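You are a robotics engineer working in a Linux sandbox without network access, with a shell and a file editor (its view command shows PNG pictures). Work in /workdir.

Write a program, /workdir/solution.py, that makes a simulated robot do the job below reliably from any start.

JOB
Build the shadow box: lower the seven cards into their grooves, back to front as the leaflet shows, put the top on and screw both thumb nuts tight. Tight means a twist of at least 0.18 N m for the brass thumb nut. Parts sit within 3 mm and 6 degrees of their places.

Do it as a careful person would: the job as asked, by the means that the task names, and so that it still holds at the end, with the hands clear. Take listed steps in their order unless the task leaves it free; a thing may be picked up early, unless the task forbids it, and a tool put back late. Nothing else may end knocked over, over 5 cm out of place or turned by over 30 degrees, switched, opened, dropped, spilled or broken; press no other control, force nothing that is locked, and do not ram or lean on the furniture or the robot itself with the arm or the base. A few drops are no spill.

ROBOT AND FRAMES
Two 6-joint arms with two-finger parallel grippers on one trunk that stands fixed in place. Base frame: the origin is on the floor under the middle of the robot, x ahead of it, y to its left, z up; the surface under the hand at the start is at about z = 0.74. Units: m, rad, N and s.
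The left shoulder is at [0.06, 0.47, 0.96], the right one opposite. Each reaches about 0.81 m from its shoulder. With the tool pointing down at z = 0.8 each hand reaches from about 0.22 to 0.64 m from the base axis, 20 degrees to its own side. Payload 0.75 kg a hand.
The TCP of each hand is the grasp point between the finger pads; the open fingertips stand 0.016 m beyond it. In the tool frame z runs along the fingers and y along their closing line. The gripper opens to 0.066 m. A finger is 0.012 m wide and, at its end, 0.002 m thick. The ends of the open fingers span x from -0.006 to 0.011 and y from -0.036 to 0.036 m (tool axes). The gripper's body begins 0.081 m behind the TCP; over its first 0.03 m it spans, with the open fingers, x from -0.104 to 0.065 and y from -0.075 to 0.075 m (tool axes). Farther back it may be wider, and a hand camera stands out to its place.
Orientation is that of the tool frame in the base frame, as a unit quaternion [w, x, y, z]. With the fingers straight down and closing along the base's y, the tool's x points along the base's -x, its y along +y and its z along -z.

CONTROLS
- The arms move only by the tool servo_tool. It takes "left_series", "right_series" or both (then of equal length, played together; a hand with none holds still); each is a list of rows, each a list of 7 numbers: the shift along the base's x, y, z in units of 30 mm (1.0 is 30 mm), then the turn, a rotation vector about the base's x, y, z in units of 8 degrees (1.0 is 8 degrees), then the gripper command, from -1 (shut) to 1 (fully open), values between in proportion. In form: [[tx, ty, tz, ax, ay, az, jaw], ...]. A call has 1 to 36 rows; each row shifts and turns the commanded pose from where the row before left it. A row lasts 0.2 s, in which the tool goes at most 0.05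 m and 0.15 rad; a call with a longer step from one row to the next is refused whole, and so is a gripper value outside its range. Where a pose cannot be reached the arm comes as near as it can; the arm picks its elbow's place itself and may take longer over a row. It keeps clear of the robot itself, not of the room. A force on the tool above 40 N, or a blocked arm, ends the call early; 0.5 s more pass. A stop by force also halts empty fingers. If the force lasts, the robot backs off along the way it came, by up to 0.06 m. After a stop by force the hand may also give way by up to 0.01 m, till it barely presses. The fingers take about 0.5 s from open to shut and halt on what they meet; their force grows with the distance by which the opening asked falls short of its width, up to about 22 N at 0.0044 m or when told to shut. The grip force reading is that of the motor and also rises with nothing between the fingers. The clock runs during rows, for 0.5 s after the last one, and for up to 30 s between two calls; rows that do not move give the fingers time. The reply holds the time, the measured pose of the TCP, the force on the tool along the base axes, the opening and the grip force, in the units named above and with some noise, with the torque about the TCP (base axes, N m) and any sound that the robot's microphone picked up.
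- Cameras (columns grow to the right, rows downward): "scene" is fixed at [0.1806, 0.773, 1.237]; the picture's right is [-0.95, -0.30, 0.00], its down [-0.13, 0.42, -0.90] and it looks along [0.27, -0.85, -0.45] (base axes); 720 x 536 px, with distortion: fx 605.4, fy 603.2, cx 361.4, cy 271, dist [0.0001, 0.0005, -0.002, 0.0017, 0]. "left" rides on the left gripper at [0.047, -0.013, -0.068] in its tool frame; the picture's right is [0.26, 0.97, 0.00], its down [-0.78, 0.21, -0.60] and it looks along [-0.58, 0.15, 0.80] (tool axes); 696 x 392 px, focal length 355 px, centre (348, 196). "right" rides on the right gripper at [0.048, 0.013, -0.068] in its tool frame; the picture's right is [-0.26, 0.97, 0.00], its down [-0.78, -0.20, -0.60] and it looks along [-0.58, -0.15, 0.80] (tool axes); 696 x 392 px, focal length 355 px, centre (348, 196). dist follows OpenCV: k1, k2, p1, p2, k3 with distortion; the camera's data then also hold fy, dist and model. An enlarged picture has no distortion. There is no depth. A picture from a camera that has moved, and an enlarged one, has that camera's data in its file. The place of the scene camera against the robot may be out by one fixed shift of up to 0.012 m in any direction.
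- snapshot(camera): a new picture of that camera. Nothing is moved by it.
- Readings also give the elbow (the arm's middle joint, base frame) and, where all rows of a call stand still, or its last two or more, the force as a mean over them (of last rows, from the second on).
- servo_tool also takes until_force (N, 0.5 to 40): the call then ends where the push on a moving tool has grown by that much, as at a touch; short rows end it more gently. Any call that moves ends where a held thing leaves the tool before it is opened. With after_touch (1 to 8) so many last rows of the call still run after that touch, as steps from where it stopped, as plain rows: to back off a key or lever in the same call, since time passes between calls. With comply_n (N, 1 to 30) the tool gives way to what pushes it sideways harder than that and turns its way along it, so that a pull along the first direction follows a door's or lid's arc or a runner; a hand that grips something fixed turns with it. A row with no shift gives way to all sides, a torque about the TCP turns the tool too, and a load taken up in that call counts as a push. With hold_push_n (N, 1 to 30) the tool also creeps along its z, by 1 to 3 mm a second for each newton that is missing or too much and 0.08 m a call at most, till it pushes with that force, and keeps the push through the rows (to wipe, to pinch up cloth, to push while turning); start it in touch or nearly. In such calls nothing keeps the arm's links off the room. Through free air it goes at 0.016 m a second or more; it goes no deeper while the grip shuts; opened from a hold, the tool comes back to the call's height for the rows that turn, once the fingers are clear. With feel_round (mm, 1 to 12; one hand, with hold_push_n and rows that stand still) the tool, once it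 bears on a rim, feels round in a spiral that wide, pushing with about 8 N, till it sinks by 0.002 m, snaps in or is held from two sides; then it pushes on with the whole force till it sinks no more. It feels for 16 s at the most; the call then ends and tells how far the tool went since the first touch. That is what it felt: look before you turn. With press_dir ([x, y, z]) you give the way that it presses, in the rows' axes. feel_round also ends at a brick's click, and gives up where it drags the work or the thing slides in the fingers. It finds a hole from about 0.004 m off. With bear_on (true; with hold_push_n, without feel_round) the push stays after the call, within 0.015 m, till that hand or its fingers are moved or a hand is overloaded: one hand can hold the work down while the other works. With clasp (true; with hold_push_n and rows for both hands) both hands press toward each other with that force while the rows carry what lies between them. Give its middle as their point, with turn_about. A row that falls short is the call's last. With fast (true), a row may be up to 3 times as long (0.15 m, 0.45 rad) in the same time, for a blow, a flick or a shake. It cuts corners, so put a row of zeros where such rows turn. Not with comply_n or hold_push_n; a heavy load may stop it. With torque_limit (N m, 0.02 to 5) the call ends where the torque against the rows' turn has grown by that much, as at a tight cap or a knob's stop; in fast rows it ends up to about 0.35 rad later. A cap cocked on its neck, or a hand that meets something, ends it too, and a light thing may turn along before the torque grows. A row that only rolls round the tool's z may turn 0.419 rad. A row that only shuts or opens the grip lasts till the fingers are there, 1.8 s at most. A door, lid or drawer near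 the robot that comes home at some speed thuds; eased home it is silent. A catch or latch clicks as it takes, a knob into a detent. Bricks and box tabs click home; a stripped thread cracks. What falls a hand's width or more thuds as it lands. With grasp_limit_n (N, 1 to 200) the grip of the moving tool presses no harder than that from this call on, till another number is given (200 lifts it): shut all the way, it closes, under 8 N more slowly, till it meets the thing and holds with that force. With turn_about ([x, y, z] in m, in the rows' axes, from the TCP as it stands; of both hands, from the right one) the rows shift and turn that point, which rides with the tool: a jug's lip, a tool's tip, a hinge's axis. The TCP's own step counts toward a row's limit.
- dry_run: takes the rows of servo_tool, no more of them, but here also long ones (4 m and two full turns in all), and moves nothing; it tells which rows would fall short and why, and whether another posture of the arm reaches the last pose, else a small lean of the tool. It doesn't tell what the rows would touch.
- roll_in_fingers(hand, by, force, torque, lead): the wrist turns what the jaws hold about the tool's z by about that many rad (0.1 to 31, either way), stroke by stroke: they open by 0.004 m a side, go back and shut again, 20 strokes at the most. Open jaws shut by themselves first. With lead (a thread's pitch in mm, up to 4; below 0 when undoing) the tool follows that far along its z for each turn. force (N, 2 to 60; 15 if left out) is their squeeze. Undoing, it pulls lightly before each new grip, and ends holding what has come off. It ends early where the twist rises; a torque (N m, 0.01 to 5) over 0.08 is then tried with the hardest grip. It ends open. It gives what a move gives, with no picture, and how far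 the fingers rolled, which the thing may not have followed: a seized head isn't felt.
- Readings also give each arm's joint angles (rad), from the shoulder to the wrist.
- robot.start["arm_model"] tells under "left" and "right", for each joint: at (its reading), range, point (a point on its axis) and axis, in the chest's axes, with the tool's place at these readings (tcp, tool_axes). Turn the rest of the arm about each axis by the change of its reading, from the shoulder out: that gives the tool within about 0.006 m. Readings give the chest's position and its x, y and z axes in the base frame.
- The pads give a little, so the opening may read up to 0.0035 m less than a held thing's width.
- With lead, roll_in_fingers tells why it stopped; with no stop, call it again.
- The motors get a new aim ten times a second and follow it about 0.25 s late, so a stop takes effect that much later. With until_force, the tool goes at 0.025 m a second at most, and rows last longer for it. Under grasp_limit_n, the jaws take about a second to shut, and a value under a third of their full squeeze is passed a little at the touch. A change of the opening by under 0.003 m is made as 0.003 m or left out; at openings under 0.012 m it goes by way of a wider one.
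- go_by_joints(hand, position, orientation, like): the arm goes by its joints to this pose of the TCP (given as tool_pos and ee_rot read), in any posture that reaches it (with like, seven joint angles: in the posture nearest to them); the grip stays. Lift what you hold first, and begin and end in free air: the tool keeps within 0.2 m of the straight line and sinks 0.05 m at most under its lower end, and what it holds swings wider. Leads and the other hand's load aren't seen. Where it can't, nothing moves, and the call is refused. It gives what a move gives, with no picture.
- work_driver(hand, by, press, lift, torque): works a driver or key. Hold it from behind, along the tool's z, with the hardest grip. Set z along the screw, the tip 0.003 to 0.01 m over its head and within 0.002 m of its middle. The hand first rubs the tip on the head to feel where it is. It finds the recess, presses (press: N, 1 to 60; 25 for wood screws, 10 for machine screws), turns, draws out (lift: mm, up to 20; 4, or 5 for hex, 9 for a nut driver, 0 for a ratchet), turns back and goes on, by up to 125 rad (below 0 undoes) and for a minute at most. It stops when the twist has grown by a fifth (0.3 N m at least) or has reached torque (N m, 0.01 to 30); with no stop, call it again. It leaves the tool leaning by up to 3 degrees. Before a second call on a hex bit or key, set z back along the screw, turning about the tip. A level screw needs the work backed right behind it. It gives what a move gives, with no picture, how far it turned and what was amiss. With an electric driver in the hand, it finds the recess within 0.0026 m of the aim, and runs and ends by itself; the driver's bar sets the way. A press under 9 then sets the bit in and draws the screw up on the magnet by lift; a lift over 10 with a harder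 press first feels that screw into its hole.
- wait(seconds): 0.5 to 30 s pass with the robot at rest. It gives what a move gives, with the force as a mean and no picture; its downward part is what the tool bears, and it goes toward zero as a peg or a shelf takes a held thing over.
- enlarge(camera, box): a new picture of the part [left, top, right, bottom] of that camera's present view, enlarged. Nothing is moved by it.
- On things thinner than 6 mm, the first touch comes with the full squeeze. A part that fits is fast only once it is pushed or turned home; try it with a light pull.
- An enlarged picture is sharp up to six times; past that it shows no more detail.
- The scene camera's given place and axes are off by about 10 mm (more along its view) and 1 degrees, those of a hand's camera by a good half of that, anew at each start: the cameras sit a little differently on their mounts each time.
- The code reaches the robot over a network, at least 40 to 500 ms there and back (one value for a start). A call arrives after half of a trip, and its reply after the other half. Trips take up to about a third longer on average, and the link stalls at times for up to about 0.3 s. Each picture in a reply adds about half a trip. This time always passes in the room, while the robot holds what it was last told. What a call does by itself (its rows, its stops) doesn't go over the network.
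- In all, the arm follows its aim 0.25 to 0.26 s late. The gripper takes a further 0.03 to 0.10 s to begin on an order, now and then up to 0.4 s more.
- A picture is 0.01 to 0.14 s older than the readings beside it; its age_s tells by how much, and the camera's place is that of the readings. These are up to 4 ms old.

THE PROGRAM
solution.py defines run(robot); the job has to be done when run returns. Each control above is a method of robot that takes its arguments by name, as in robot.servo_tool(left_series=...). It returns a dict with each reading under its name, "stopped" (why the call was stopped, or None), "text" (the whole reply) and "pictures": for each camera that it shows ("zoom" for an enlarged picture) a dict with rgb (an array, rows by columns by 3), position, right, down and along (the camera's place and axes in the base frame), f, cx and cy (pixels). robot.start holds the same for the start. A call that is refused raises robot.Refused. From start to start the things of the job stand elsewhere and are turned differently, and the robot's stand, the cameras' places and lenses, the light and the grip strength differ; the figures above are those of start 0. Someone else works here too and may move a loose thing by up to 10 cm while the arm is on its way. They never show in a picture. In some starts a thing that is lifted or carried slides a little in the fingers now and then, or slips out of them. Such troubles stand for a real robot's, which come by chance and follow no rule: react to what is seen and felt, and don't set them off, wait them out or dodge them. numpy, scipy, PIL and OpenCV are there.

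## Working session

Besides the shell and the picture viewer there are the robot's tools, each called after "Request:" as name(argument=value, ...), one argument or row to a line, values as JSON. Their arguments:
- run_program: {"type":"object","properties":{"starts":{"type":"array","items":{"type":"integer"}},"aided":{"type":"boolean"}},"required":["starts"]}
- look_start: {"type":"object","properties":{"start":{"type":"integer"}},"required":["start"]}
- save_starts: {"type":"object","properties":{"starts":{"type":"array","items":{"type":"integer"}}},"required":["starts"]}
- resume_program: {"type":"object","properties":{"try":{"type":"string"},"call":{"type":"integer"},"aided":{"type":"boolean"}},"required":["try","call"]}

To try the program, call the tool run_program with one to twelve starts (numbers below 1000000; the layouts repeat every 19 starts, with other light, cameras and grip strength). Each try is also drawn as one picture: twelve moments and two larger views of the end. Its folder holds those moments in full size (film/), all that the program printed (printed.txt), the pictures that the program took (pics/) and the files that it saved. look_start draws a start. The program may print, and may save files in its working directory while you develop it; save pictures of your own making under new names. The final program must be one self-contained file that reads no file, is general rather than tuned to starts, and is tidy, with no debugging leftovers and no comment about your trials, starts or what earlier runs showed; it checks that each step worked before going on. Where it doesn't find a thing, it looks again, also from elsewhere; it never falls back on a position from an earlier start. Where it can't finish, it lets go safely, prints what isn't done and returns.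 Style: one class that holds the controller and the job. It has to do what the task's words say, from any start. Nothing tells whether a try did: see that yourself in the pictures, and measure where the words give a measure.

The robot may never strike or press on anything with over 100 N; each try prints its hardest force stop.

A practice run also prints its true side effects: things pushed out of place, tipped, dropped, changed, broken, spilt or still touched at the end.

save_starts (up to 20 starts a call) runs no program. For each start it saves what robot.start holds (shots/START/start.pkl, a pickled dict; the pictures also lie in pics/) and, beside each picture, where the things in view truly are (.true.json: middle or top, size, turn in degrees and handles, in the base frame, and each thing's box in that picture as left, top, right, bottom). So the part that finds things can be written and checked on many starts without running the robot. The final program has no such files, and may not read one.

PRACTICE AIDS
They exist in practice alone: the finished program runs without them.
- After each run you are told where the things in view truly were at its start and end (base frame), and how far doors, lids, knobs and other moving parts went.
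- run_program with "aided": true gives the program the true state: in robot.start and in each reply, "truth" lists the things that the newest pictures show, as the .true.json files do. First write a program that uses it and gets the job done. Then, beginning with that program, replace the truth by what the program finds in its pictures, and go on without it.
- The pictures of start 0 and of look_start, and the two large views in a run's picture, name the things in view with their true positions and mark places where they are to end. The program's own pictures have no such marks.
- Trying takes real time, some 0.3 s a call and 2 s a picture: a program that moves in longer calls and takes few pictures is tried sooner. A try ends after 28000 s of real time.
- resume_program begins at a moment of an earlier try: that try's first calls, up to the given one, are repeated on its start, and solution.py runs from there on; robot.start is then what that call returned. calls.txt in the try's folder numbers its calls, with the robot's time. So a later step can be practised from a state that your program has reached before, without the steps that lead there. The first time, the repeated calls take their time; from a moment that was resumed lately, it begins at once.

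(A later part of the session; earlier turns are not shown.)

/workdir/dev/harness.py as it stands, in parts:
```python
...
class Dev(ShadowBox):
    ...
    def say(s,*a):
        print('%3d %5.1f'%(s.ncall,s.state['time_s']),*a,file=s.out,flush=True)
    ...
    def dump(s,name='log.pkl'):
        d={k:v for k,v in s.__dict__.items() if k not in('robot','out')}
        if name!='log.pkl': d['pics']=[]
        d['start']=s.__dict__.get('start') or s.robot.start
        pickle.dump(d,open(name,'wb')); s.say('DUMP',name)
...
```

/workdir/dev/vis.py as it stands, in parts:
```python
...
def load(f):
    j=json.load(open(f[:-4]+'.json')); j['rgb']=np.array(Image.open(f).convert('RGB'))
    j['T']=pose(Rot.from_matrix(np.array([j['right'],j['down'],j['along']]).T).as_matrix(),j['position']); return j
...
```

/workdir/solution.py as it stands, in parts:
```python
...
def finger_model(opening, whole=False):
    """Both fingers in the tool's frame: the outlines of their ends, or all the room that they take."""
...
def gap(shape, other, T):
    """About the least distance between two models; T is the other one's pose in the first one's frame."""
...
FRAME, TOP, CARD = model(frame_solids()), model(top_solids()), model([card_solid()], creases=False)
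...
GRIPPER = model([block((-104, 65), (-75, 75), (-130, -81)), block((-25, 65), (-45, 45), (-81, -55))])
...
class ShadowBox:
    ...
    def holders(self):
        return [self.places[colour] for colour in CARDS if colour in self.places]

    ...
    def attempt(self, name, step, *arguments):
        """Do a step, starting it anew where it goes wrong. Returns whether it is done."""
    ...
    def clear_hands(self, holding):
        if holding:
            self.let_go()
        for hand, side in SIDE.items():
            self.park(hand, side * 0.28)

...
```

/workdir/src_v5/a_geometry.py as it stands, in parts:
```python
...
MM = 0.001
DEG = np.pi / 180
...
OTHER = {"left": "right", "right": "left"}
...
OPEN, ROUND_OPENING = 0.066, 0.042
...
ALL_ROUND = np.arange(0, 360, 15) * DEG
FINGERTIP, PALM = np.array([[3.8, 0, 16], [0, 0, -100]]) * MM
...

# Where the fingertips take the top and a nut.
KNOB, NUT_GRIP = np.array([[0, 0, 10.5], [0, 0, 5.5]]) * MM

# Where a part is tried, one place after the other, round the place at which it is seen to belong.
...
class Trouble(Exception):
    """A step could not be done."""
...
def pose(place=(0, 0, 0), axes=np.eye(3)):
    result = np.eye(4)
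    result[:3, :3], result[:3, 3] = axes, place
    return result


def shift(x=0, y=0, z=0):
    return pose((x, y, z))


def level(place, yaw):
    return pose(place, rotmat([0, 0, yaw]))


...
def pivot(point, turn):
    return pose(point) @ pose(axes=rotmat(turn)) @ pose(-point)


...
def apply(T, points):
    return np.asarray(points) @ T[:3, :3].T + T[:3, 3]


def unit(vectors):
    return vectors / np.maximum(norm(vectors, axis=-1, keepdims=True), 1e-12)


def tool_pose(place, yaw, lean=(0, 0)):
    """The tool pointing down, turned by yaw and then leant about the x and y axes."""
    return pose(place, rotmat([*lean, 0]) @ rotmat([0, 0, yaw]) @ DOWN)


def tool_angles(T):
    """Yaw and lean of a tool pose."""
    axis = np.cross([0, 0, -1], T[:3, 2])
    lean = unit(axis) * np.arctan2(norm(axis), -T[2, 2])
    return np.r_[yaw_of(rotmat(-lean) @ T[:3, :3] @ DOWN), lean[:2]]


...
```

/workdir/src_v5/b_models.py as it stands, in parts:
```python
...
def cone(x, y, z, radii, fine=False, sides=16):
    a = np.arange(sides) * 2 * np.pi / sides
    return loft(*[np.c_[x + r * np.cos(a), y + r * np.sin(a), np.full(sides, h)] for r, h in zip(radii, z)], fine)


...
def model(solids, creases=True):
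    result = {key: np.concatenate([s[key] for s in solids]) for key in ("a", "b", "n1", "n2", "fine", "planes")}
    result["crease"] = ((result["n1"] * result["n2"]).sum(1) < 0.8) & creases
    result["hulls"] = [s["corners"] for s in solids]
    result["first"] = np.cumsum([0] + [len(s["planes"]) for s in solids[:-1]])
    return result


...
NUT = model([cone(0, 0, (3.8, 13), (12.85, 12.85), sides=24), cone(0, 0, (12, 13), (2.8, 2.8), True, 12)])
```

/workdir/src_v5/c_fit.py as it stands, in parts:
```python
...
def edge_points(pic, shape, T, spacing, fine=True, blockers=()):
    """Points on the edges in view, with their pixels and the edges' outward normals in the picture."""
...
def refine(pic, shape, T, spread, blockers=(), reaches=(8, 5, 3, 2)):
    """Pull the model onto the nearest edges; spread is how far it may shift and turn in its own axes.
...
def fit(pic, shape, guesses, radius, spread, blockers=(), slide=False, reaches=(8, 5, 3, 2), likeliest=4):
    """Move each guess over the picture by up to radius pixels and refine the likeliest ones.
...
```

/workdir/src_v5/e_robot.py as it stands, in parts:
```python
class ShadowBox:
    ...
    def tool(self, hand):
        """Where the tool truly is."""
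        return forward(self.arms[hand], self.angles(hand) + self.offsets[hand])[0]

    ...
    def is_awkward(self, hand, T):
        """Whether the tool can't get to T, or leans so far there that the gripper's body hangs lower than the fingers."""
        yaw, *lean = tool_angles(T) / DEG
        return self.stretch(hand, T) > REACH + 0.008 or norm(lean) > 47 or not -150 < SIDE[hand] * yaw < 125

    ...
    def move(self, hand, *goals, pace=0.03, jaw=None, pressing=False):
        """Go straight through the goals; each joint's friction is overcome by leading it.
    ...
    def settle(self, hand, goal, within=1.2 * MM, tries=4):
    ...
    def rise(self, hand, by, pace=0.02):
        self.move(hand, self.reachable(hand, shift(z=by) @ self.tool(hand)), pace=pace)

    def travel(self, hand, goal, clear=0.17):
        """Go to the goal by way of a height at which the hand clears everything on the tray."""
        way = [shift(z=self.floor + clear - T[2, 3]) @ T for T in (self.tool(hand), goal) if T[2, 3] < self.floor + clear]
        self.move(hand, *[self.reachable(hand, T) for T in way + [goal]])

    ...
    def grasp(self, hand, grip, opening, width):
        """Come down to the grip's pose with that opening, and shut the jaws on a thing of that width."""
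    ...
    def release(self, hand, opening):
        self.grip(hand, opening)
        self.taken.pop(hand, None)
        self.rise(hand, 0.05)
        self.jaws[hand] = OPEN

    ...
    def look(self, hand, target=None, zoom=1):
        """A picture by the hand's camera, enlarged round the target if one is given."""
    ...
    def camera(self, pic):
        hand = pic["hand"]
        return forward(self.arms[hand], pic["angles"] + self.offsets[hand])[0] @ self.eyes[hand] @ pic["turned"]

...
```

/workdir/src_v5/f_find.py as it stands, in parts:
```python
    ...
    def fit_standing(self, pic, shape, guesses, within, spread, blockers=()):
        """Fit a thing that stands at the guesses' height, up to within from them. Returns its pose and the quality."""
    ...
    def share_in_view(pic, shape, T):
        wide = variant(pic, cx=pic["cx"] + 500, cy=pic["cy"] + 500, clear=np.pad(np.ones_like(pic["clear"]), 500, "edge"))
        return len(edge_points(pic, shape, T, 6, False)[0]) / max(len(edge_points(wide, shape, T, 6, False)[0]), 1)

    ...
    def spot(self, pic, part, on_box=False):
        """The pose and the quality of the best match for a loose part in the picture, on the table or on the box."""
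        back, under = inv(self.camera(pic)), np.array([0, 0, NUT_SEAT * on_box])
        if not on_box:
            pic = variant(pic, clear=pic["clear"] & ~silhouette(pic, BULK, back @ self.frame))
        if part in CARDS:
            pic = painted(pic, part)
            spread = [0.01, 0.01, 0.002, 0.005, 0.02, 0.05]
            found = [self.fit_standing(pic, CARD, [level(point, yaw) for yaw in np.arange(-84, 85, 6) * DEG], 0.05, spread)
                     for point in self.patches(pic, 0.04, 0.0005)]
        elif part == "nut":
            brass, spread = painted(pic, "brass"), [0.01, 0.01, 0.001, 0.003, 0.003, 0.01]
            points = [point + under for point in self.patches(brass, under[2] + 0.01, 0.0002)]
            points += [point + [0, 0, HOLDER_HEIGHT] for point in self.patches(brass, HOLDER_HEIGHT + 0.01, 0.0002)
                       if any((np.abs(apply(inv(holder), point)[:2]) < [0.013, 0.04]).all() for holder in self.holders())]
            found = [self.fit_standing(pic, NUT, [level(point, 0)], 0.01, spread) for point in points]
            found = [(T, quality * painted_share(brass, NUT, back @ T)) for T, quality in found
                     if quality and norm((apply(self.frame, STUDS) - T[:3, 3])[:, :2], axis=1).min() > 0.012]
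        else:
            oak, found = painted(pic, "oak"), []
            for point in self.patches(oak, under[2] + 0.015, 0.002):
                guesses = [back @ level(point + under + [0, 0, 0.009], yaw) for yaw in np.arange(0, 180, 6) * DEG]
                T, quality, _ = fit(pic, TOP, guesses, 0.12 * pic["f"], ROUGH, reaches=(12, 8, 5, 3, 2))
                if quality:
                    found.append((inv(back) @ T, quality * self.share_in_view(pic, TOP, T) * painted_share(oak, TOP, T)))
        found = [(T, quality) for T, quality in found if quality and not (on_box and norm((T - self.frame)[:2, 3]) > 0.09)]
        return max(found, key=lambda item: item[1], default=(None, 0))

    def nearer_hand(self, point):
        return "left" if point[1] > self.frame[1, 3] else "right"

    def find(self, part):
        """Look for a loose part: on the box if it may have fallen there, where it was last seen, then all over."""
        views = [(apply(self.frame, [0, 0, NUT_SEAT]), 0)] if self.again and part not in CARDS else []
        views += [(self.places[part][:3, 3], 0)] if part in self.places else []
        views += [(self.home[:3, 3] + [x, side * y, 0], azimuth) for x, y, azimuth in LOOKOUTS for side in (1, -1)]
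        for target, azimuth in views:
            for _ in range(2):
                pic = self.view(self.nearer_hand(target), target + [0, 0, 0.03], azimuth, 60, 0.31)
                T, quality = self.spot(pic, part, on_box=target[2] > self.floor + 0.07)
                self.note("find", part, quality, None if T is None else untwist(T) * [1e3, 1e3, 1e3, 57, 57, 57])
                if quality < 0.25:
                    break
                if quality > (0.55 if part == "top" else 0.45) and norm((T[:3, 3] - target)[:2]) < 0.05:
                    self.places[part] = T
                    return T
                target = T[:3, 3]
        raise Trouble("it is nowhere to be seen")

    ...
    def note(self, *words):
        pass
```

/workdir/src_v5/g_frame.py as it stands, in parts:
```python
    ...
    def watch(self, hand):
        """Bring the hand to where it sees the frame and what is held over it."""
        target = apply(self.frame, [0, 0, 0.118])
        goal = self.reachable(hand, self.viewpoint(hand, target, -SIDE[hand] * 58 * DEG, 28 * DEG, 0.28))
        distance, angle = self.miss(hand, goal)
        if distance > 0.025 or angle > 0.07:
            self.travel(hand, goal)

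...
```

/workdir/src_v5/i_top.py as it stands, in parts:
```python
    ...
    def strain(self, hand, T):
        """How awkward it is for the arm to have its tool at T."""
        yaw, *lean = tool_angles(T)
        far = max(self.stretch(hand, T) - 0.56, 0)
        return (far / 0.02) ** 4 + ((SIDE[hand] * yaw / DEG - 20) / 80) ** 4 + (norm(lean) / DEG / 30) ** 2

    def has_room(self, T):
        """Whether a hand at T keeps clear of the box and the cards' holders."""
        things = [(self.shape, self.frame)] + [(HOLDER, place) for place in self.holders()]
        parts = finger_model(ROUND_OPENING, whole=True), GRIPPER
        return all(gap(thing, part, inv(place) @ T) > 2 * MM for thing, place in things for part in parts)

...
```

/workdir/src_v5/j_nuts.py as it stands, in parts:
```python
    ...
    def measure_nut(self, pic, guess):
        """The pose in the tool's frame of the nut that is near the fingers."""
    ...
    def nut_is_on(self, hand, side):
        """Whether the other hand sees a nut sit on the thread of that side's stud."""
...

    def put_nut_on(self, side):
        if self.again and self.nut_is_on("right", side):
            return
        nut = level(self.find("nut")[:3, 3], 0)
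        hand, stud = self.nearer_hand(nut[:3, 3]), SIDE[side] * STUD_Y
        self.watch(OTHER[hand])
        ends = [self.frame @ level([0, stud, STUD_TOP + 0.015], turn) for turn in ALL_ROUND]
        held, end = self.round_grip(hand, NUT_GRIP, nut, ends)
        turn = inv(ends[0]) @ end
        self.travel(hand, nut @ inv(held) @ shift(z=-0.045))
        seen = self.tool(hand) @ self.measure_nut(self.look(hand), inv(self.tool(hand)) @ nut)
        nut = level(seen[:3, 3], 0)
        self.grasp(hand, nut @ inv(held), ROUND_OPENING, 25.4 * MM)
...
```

View /workdir/pics/a.png

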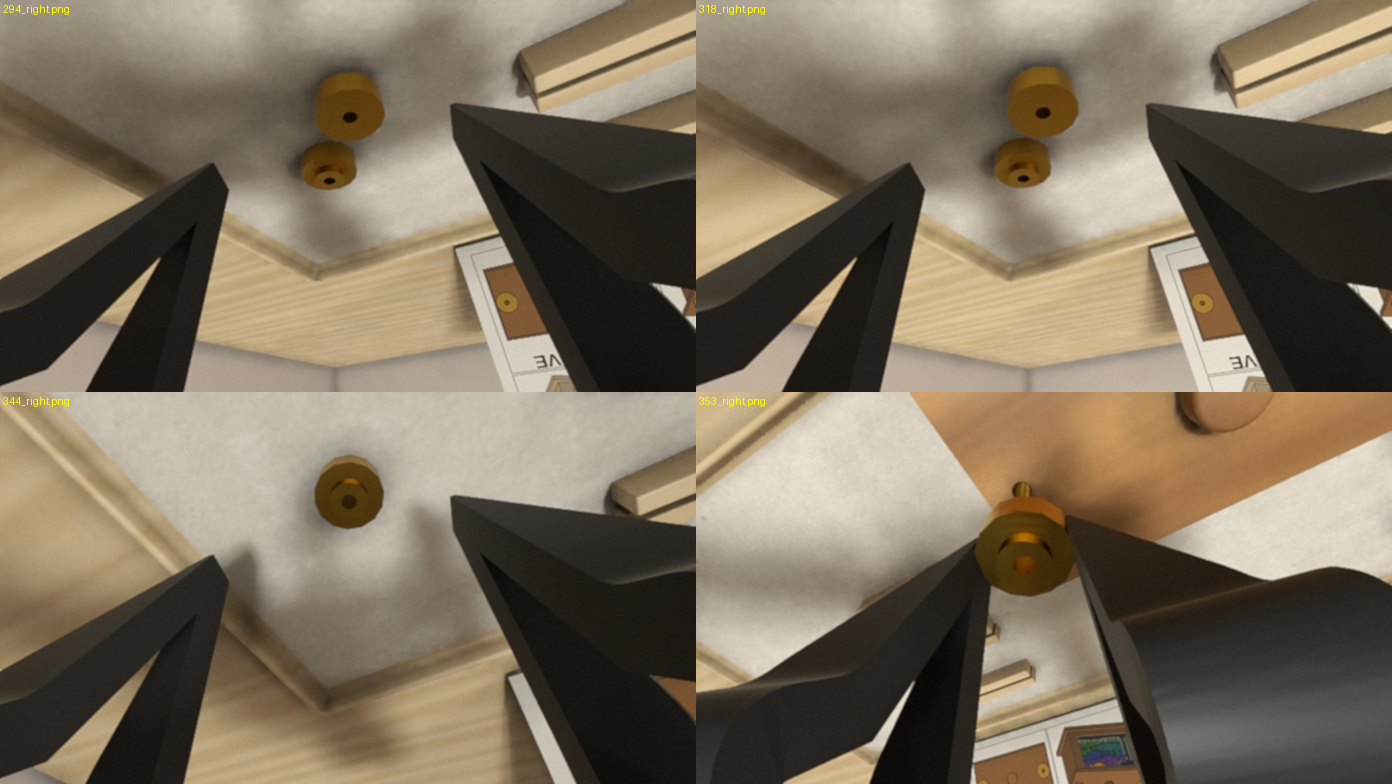

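```bash
cd /workdir && python3 - <<'E'
import re
def sub(f,a,b):
    s=open(f).read(); assert s.count(a)==1,(f,a,s.count(a)); open(f,'w').write(s.replace(a,b))
sub('src/a_geometry.py','''# Where the fingertips take the top and a nut.
KNOB, NUT_GRIP = np.array([[0, 0, 10.5], [0, 0, 5.5]]) * MM
''','''# Where the fingertips take the top and a nut, and the middle of a nut's rim.
KNOB, NUT_GRIP, NUT_MIDDLE = np.array([[0, 0, 10.5], [0, 0, 5.5], [0, 0, 8.4]]) * MM
''')
s=open('src/b_models.py').read()
s+='''COLLAR = model([cone(0, 0, (0, 3.8), (6.75, 6.75))])
ON_SIDE, OVERTURNED = shift(z=4 * MM) @ pivot(NUT_MIDDLE, [0, np.pi / 2, 0]), pivot(NUT_MIDDLE, [np.pi, 0, 0])
'''
open('src/b_models.py','w').write(s)
sub('src/f_find.py','''            found = [self.fit_standing(pic, NUT, [level(point, 0)], 0.01, spread) for point in points]
''','''            found = [self.fit_standing(pic, NUT, [level(point, 0)], 0.01, spread) for point in points]
            for point in points:
                guesses = [back @ level(point, yaw) @ ON_SIDE for yaw in ALL_ROUND]
                T, quality, _ = fit(pic, NUT, guesses, 0.02 * pic["f"], [0.001, 0.01, 0.01, 0.2, 0.003, 0.003], slide=True)
                if quality:
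                    found.append((inv(back) @ T, 0.9 * quality * self.share_in_view(pic, NUT, T)))
''')
sub('src/f_find.py','''    def nearer_hand(self, point):''','''    def examine_nut(self, hand, nut):
        """The nut's pose from an enlarged picture, which shows at which of its ends the collar is."""
        pic = self.look(hand, apply(nut, NUT_MIDDLE), 4)
        seen, quality = self.spot(pic, "nut", on_box=nut[2, 3] > self.floor + 0.07)
        self.note("examine", quality, None if seen is None else seen[:3, 2])
        if quality < 0.45:
            return nut
        back = inv(self.camera(pic))

        def collar_shows(place):
            rim = [(NUT, back @ place)]
            if len(edge_points(pic, COLLAR, back @ place, 6, blockers=rim)[0]) < 15:
                return 0.45
            share = refine(pic, COLLAR, back @ place, [0.0003] * 3 + [0.003] * 3, rim, (3, 2))[1]
            self.note("collar", share)
            return share

        return max(seen, seen @ OVERTURNED, key=collar_shows)

    def nearer_hand(self, point):''')
sub('src/f_find.py','''                    self.places[part] = T
                    return T
''','''                    self.places[part] = self.examine_nut(pic["hand"], T) if part == "nut" else T
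                    return self.places[part]
''')
sub('src/j_nuts.py','''    def put_nut_on(self, side):
        if self.again and self.nut_is_on("right", side):
            return
        nut = level(self.find("nut")[:3, 3], 0)
''','''    def leaning_grip(self, hand, point, yaws, lean):
        """The easiest tool pose that pinches the point at one of the yaws, leant about its closing line, if there is one."""
        outward = unit((point - self.arms[hand]["points"][1]) * [1, 1, 0])
        leant = tool_pose((0, 0, 0), 0, (0, -lean * DEG)) @ pose(-FINGERTIP) @ shift(z=1.5 * MM)
        for T in sorted((level(point, yaw) @ leant for yaw in yaws), key=lambda T: self.strain(hand, T)):
            if T[:3, 2] @ outward > -0.3 and not self.is_awkward(hand, T) and self.has_room(T):
                if self.has_room(T @ shift(z=-0.045)):
                    return T
        return None

    def tip_nut(self, nut):
        """Take a nut that has fallen over by its rim and set it down tipped: from upside down onto its side, or upright."""
        middle, yaw = apply(nut, NUT_MIDDLE), np.arctan2(nut[1, 2], nut[0, 2])
        hand = self.nearer_hand(middle)
        if nut[2, 2] < -0.7:
            ways, lift = [(ALL_ROUND, -30, 45), (ALL_ROUND, 45, -30)], 0.005
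        else:
            ways, lift = [([yaw], 0, 45), ([yaw + np.pi], 15, -30), ([yaw], -30, 15), ([yaw + np.pi], 45, 0)], 0
        for yaws, first, last in ways:
            start = self.leaning_grip(hand, middle, yaws, first)
            end = self.leaning_grip(hand, middle + [0, 0, lift], ALL_ROUND, last)
            if start is not None and end is not None:
                break
        else:
            raise Trouble("the hand has no room to set it upright")
        self.note("tip", first, last, tool_angles(start) / DEG, tool_angles(end) / DEG)
        self.watch(OTHER[hand])
        self.travel(hand, start @ shift(z=-0.045))
        seen = self.tool(hand) @ self.measure_nut(self.look(hand), inv(self.tool(hand)) @ nut)
        off = pose(apply(seen, NUT_MIDDLE) - middle)
        self.grasp(hand, off @ start, ROUND_OPENING, 25.4 * MM)
        self.rise(hand, 0.025, pace=0.012)
        self.travel(hand, shift(z=0.03) @ off @ end)
        self.settle(hand, shift(z=0.02) @ off @ end, 2.5 * MM)
        self.move(hand, off @ end, pace=0.006, pressing=True)
        self.release(hand, ROUND_OPENING)

    def find_upright_nut(self):
        for _ in range(4):
            nut = self.find("nut")
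            if nut[2, 2] > 0.7:
                return level(nut[:3, 3], 0)
            self.tip_nut(nut)
        raise Trouble("it does not stay upright")

    def put_nut_on(self, side):
        if self.again and self.nut_is_on("right", side):
            return
        nut = self.find_upright_nut()
''')
E
python3 dev/build.py; cat dev/build.py dev/final.py dev/rep.py; python3 -c "
import json;d=json.load(open('shots/0/pics/000_scene.true.json')) if __import__('os').path.exists('shots/0/pics/000_scene.true.json') else None
print([t for t in (d if isinstance(d,list) else d.get('things',d)) if 'nut' in str(t.get('name'))])"; ls shots/0 shots/0/pics
```

```text
import glob
src='\n\n'.join(open(f).read() for f in sorted(glob.glob('/workdir/src/[a-z]_*.py')))
import re
src=re.sub(r'\n{3,}(    (?:def |# |@))',r'\n\n\1',src)
open('/workdir/dev/job.py','w').write(src)
import ast,re,subprocess
subprocess.run(['python3','/workdir/dev/build.py'])
src=open('/workdir/dev/job.py').read(); drop=set()
for n in ast.walk(ast.parse(src)):
    if (isinstance(n,ast.Expr) and isinstance(n.value,ast.Call) and getattr(n.value.func,'attr','')=='note') or (isinstance(n,ast.Assign) and getattr(n.targets[0],'attr','')=='tag') or (isinstance(n,ast.FunctionDef) and n.name=='note'):
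        drop|=set(range(n.lineno-1,n.end_lineno))
src='\n'.join(l for i,l in enumerate(src.split('\n')) if i not in drop)
src=re.sub(r'\n{3,}(    (?:def |# |@))',r'\n\n\1',src); src=re.sub(r'\n{4,}','\n\n\n',src)
compile(src,'s','exec'); assert 'note(' not in src and '.tag' not in src
open('/workdir/solution.py','w').write(src); print(len(src.split('\n')),'lines')
import sys,re,glob
for d in sorted(glob.glob('/workdir/runs/%s_start*'%sys.argv[1])):
    L=open(d+'/log.txt').read().split('\n'); print('==',d.split('/')[-1],L[-2][:12])
    steps=[(i,l) for i,l in enumerate(L) if ' STEP ' in l]
    for (i,l),(j,_) in zip(steps,steps[1:]+[(len(L),'')]):
        seg=L[i:j]; name=l.split('STEP ')[1]; c0=int(l.split()[0]); c1=int(seg[-1].split()[0]) if seg[-1] else int(seg[-2].split()[0])
        f=lambda pat:[m.group(1) for x in seg for m in [re.search(pat,x)] if m]
        F=[max(abs(float(v)) for v in x.split(',')) for x in f(r' F \[(.*?)\]')]
        Fz=[float(x.split(',')[2]) for x in f(r' F \[(.*?)\]')]
        out='%3d %-28s n=%3d Fz%4.0f'%(c0,name.replace('putting ','')[:28],c1-c0,max(Fz or [0]))
        if 'finding' in name: out+=' '+' '.join(f(r'calibrated (.*)'))
        if 'card' in name:
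            c=name.split()[2]; out+=' q '+' '.join(f(r'\d %s (\d[\.\d]{0,3})'%c))+' fr '+min(f(r'\d frame (\d[\.\d]{0,3})') or ['-'])+' seat '+' '.join(f(r'seat \w+ (.*)'))
            mv=[max(abs(float(v)) for v in x.split()) for x in f(r'moved \[(.*?)\]')]; out+=' mv '+' '.join('%.0f'%m for m in mv)
        if 'top' in name: out+=' q '+' '.join(f(r'\d top (\d[\.\d]{0,3})'))+' '+(f(r'holes (.*)') or [''])[-1]+' mv '+' '.join('%.0f'%max(abs(float(v)) for v in x.split()) for x in f(r'moved \[(.*?)\]'))
        if 'nut on' in name: out+=' find '+' '.join(f(r'find nut (\d[\.\d]{0,3})'))+' q '+min(f(r'\d nut (\d[\.\d]{0,3})') or ['-'])+' tries %d'%(len(f(r'\d (box) '))//2)+' '+(f(r'hole (.*)') or [''])[-1]
        if 'tighten' in name: out+=' q '+min(f(r'\d nut (\d[\.\d]{0,3})') or ['-'])+' box '+min(f(r'\d box (\d[\.\d]{0,3})') or ['-'])+' strokes %d h %s'%(len(f(r'(height)')),(f(r'height (.*)') or [''])[-1])+' twist '+' '.join(f(r'twist (\S+)'))+' G '+(f(r'twist .* (\S+)$') or [''])[0]
        if 'frame' in name or 'box' in name: out+=' '+' '.join(f(r'\d frame (.*)')[-1:])
        print(out)
        for x in seg:
            if 'TROUBLE' in x or ('STOP' in x and 'torque grew' not in x): print('      !!',x[:260])
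[{'name': 'brass thumb nut', 'centre': [0.555, -0.35, 0.751], 'size': [0.026, 0.026, 0.013], 'yaw': 90.0, 'tilt': 0, 'foot_top_z': [0.745, 0.758], 'box': [339, 229, 348, 238]}, {'name': 'brass thumb nut', 'centre': [0.495, -0.331, 0.751], 'size': [0.026, 0.026, 0.013], 'yaw': 154.0, 'tilt': 0, 'foot_top_z': [0.745, 0.758], 'box': [363, 235, 375, 244]}]
shots/0:
pics
start.pkl

shots/0/pics:
000_left.json
000_left.png
000_left.true.json
000_right.json
000_right.png
000_right.true.json
000_scene.json
000_scene.png
000_scene.true.json
```

```bash
cd /workdir && cat > dev/devflip.py <<'E'
import sys,os; sys.path.insert(0,'/workdir/dev')
from harness import *
class D(Dev):
    only=None; forcing=False
    def patches(s,pic,h,least):
        r=super().patches(pic,h,least)
        return [p for p in r if s.only is None or norm((p-s.only)[:2])<0.035]
    def has_room(s,T):
        parts=finger_model(ROUND_OPENING,whole=True),GRIPPER
        return super().has_room(T) and all(gap(CARD,p,inv(c)@T)>5*MM for c in s.holders() for p in parts)
    def leaning_grip(s,hand,point,yaws,lean):
        if s.forcing: lean={-30:-33,45:46.9}.get(lean,lean)
        return super().leaning_grip(hand,point,yaws,lean)
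    def examine_nut(s,hand,nut):
        s.tag='examine'; r=super().examine_nut(hand,nut); s.tag=''
        s.pics[-1]['guess']=nut; s.pics[-1]['result']=r
        t=[t for t in s.state.get('truth') or [] if 'nut' in t['name']]
        t=sorted(t,key=lambda t:norm(np.array(t['centre'])-r[:3,3]))[:1]
        s.say('RESULT',r[:3,2],apply(r,NUT_MIDDLE)/MM,'TRUTH',[(x['centre'],x['tilt'],x['yaw']) for x in t])
        s.only=apply(r,NUT_MIDDLE)
        return r
    def overturn(s):
        for _ in range(5):
            nut=s.find('nut')
            if nut[2,2]<-0.7: return
            s.forcing=nut[2,2]>0.7
            try: s.tip_nut(nut@OVERTURNED)
            finally: s.forcing=False
        raise Trouble('not overturned')
def run(robot):
    s=D(robot)
    try:
        if s.attempt('finding',s.survey) and s.attempt('overturn',s.overturn):
            s.attempt('upright',s.find_upright_nut)
        s.clear_hands(True)
    finally: s.dump()
E
cp dev/devflip.py solution.py
```

```text
(no output)
```

Request:
run_program(
  starts=[0,1,2,3],
  aided=true,
)

```text
start 0: the program ran to its end; ended at 195 s after 123 calls; force stops 0; side effects: none; picture: runs/044_start0/film.png
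truly, at the start (base frame, m): black tree card middle [0.46, -0.23, 0.787], turned -90.0 degrees; green meadow card middle [0.455, 0.145, 0.787], turned -90.0 degrees; teal pine wood card middle [0.58, -0.23, 0.787], turned -90.0 degrees; blue hill card middle [0.515, 0.145, 0.787], turned -90.0 degrees; purple mountain card middle [0.52, -0.23, 0.787], turned -90.0 degrees; pink cloud card middle [0.395, 0.145, 0.787], turned -90.0 degrees; yellow sun card middle [0.575, 0.145, 0.787], turned -90.0 degrees; oak top with a knob middle [0.477, 0.315, 0.766], turned 18.0 degrees; brass thumb nut middle [0.555, -0.35, 0.751], turned 90.0 degrees; brass thumb nut middle [0.495, -0.331, 0.751], turned 154.0 degrees; grooved oak frame middle [0.5, -0.04, 0.802], turned -90.0 degrees; shadow box project tray middle [0.48, -0.04, 0.75], turned -90.0 degrees
truly, at the end (base frame, m): black tree card middle [0.46, -0.23, 0.787], turned -90.0 degrees; green meadow card middle [0.455, 0.145, 0.787], turned -90.0 degrees; teal pine wood card middle [0.58, -0.23, 0.787], turned -90.0 degrees; blue hill card middle [0.515, 0.145, 0.787], turned -90.0 degrees; purple mountain card middle [0.52, -0.23, 0.787], turned -90.0 degrees; pink cloud card middle [0.395, 0.145, 0.787], turned -90.0 degrees; yellow sun card middle [0.575, 0.145, 0.787], turned -90.0 degrees; oak top with a knob middle [0.477, 0.315, 0.766], turned 18.0 degrees; brass thumb nut middle [0.555, -0.35, 0.751], turned 90.0 degrees; brass thumb nut middle [0.498, -0.328, 0.757], turned -60.0 degrees; grooved oak frame middle [0.5, -0.04, 0.802], turned -90.0 degrees; shadow box project tray middle [0.48, -0.04, 0.75], turned -90.0 degrees
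Trouble with overturn: the hand has no room to set it upright.
Trouble with overturn: the hand has no room to set it upright.
Trouble with overturn: the hand has no room to set it upright.
Trouble with overturn: the hand has no room to set it upright.
Trouble with overturn: the hand has no room to set it upright.

start 1: the program ran to its end; ended at 820 s after 421 calls; force stops 0; side effects: none; picture: runs/044_start1/film.png
truly, at the start (base frame, m): black tree card middle [0.51, -0.18, 0.787], turned -90.0 degrees; green meadow card middle [0.505, 0.195, 0.787], turned -90.0 degrees; teal pine wood card middle [0.63, -0.18, 0.787], turned -90.0 degrees; blue hill card middle [0.565, 0.195, 0.787], turned -90.0 degrees; purple mountain card middle [0.57, -0.18, 0.787], turned -90.0 degrees; pink cloud card middle [0.445, 0.195, 0.787], turned -90.0 degrees; yellow sun card middle [0.625, 0.195, 0.787], turned -90.0 degrees; oak top with a knob middle [0.505, 0.377, 0.767], turned -41.0 degrees; brass thumb nut middle [0.605, -0.3, 0.751], turned 90.0 degrees; brass thumb nut middle [0.535, -0.3, 0.751], turned 90.0 degrees
truly, at the end (base frame, m): black tree card middle [0.51, -0.18, 0.787], turned -90.0 degrees; green meadow card middle [0.505, 0.195, 0.787], turned -90.0 degrees; teal pine wood card middle [0.63, -0.18, 0.787], turned -90.0 degrees; blue hill card middle [0.565, 0.195, 0.787], turned -90.0 degrees; purple mountain card middle [0.57, -0.18, 0.787], turned -90.0 degrees; pink cloud card middle [0.445, 0.195, 0.787], turned -90.0 degrees; yellow sun card middle [0.625, 0.195, 0.787], turned -90.0 degrees; oak top with a knob middle [0.505, 0.377, 0.767], turned -41.0 degrees; brass thumb nut middle [0.561, -0.317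, 0.757], turned -87.0 degrees; brass thumb nut middle [0.535, -0.3, 0.757], turned 90.0 degrees; grooved oak frame middle [0.55, 0.01, 0.802], turned -90.0 degrees; shadow box project tray middle [0.53, 0.01, 0.75], turned -90.0 degrees
Trouble with overturn: something is in the hand's way.
Trouble with overturn: something is in the hand's way.
Trouble with overturn: something is in the hand's way.
Trouble with overturn: something is in the hand's way.
Trouble with overturn: it has slipped out of the fingers.

start 2: the program ran to its end; ended at 297 s after 224 calls; force stops 0; side effects: none; picture: runs/044_start2/film.png
truly, at the start (base frame, m): black tree card middle [0.46, -0.18, 0.787], turned -90.0 degrees; green meadow card middle [0.455, 0.195, 0.787], turned -90.0 degrees; teal pine wood card middle [0.58, -0.18, 0.787], turned -90.0 degrees; blue hill card middle [0.515, 0.195, 0.787], turned -90.0 degrees; purple mountain card middle [0.52, -0.18, 0.787], turned -90.0 degrees; pink cloud card middle [0.395, 0.195, 0.787], turned -90.0 degrees; yellow sun card middle [0.575, 0.195, 0.787], turned -90.0 degrees; oak top with a knob middle [0.374, 0.352, 0.767], turned 17.0 degrees; brass thumb nut middle [0.555, -0.3, 0.751], turned 90.0 degrees; brass thumb nut middle [0.478, -0.32, 0.751], turned 27.0 degrees; grooved oak frame middle [0.5, 0.01, 0.802], turned -90.0 degrees; shadow box project tray middle [0.48, 0.01, 0.75], turned -90.0 degrees
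truly, at the end (base frame, m): black tree card middle [0.46, -0.18, 0.787], turned -90.0 degrees; green meadow card middle [0.455, 0.195, 0.787], turned -90.0 degrees; teal pine wood card middle [0.58, -0.18, 0.787], turned -90.0 degrees; blue hill card middle [0.515, 0.195, 0.787], turned -90.0 degrees; purple mountain card middle [0.52, -0.18, 0.787], turned -90.0 degrees; pink cloud card middle [0.395, 0.195, 0.787], turned -90.0 degrees; yellow sun card middle [0.575, 0.195, 0.787], turned -90.0 degrees; oak top with a knob middle [0.374, 0.352, 0.767], turned 17.0 degrees; brass thumb nut middle [0.555, -0.312, 0.757], turned 104.0 degrees; brass thumb nut middle [0.478, -0.32, 0.751], turned 27.0 degrees; grooved oak frame middle [0.5, 0.01, 0.802], turned -90.0 degrees; shadow box leaflet middle [0.802, -0.075, 0.873], turned -103.0 degrees; shadow box project tray middle [0.48, 0.01, 0.75], turned -90.0 degrees
Trouble with overturn: something is in the hand's way.
Trouble with overturn: something is in the hand's way.
Trouble with overturn: something is in the hand's way.
Trouble with overturn: something is in the hand's way.
Trouble with overturn: something is in the hand's way.

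start 3: the program ran to its end; ended at 169 s after 101 calls; force stops 0; side effects: none; picture: runs/044_start3/film.png
truly, at the start (base frame, m): black tree card middle [0.46, -0.18, 0.787], turned -90.0 degrees; green meadow card middle [0.455, 0.195, 0.787], turned -90.0 degrees; teal pine wood card middle [0.58, -0.18, 0.787], turned -90.0 degrees; blue hill card middle [0.515, 0.195, 0.787], turned -90.0 degrees; purple mountain card middle [0.52, -0.18, 0.787], turned -90.0 degrees; pink cloud card middle [0.395, 0.195, 0.787], turned -90.0 degrees; yellow sun card middle [0.575, 0.195, 0.787], turned -90.0 degrees; oak top with a knob middle [0.559, 0.397, 0.767], turned -112.0 degrees; brass thumb nut middle [0.537, -0.308, 0.751], turned 68.0 degrees; brass thumb nut middle [0.485, -0.3, 0.751], turned 90.0 degrees; grooved oak frame middle [0.5, 0.01, 0.802], turned -90.0 degrees; shadow box project tray middle [0.48, 0.01, 0.75], turned -90.0 degrees
truly, at the end (base frame, m): black tree card middle [0.46, -0.18, 0.787], turned -90.0 degrees; green meadow card middle [0.455, 0.195, 0.787], turned -90.0 degrees; teal pine wood card middle [0.58, -0.18, 0.787], turned -90.0 degrees; blue hill card middle [0.515, 0.195, 0.787], turned -90.0 degrees; purple mountain card middle [0.52, -0.18, 0.787], turned -90.0 degrees; pink cloud card middle [0.395, 0.195, 0.787], turned -90.0 degrees; yellow sun card middle [0.575, 0.195, 0.787], turned -90.0 degrees; oak top with a knob middle [0.559, 0.397, 0.767], turned -112.0 degrees; brass thumb nut middle [0.537, -0.308, 0.751], turned 68.0 degrees; brass thumb nut middle [0.484, -0.298, 0.757], turned 88.0 degrees; grooved oak frame middle [0.5, 0.01, 0.802], turned -90.0 degrees; shadow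 box project tray middle [0.48, 0.01, 0.75], turned -90.0 degrees
Trouble with overturn: the hand has no room to set it upright.
Trouble with overturn: the hand has no room to set it upright.
Trouble with overturn: the hand has no room to set it upright.
Trouble with overturn: the hand has no room to set it upright.
Trouble with overturn: the hand has no room to set it upright.
```

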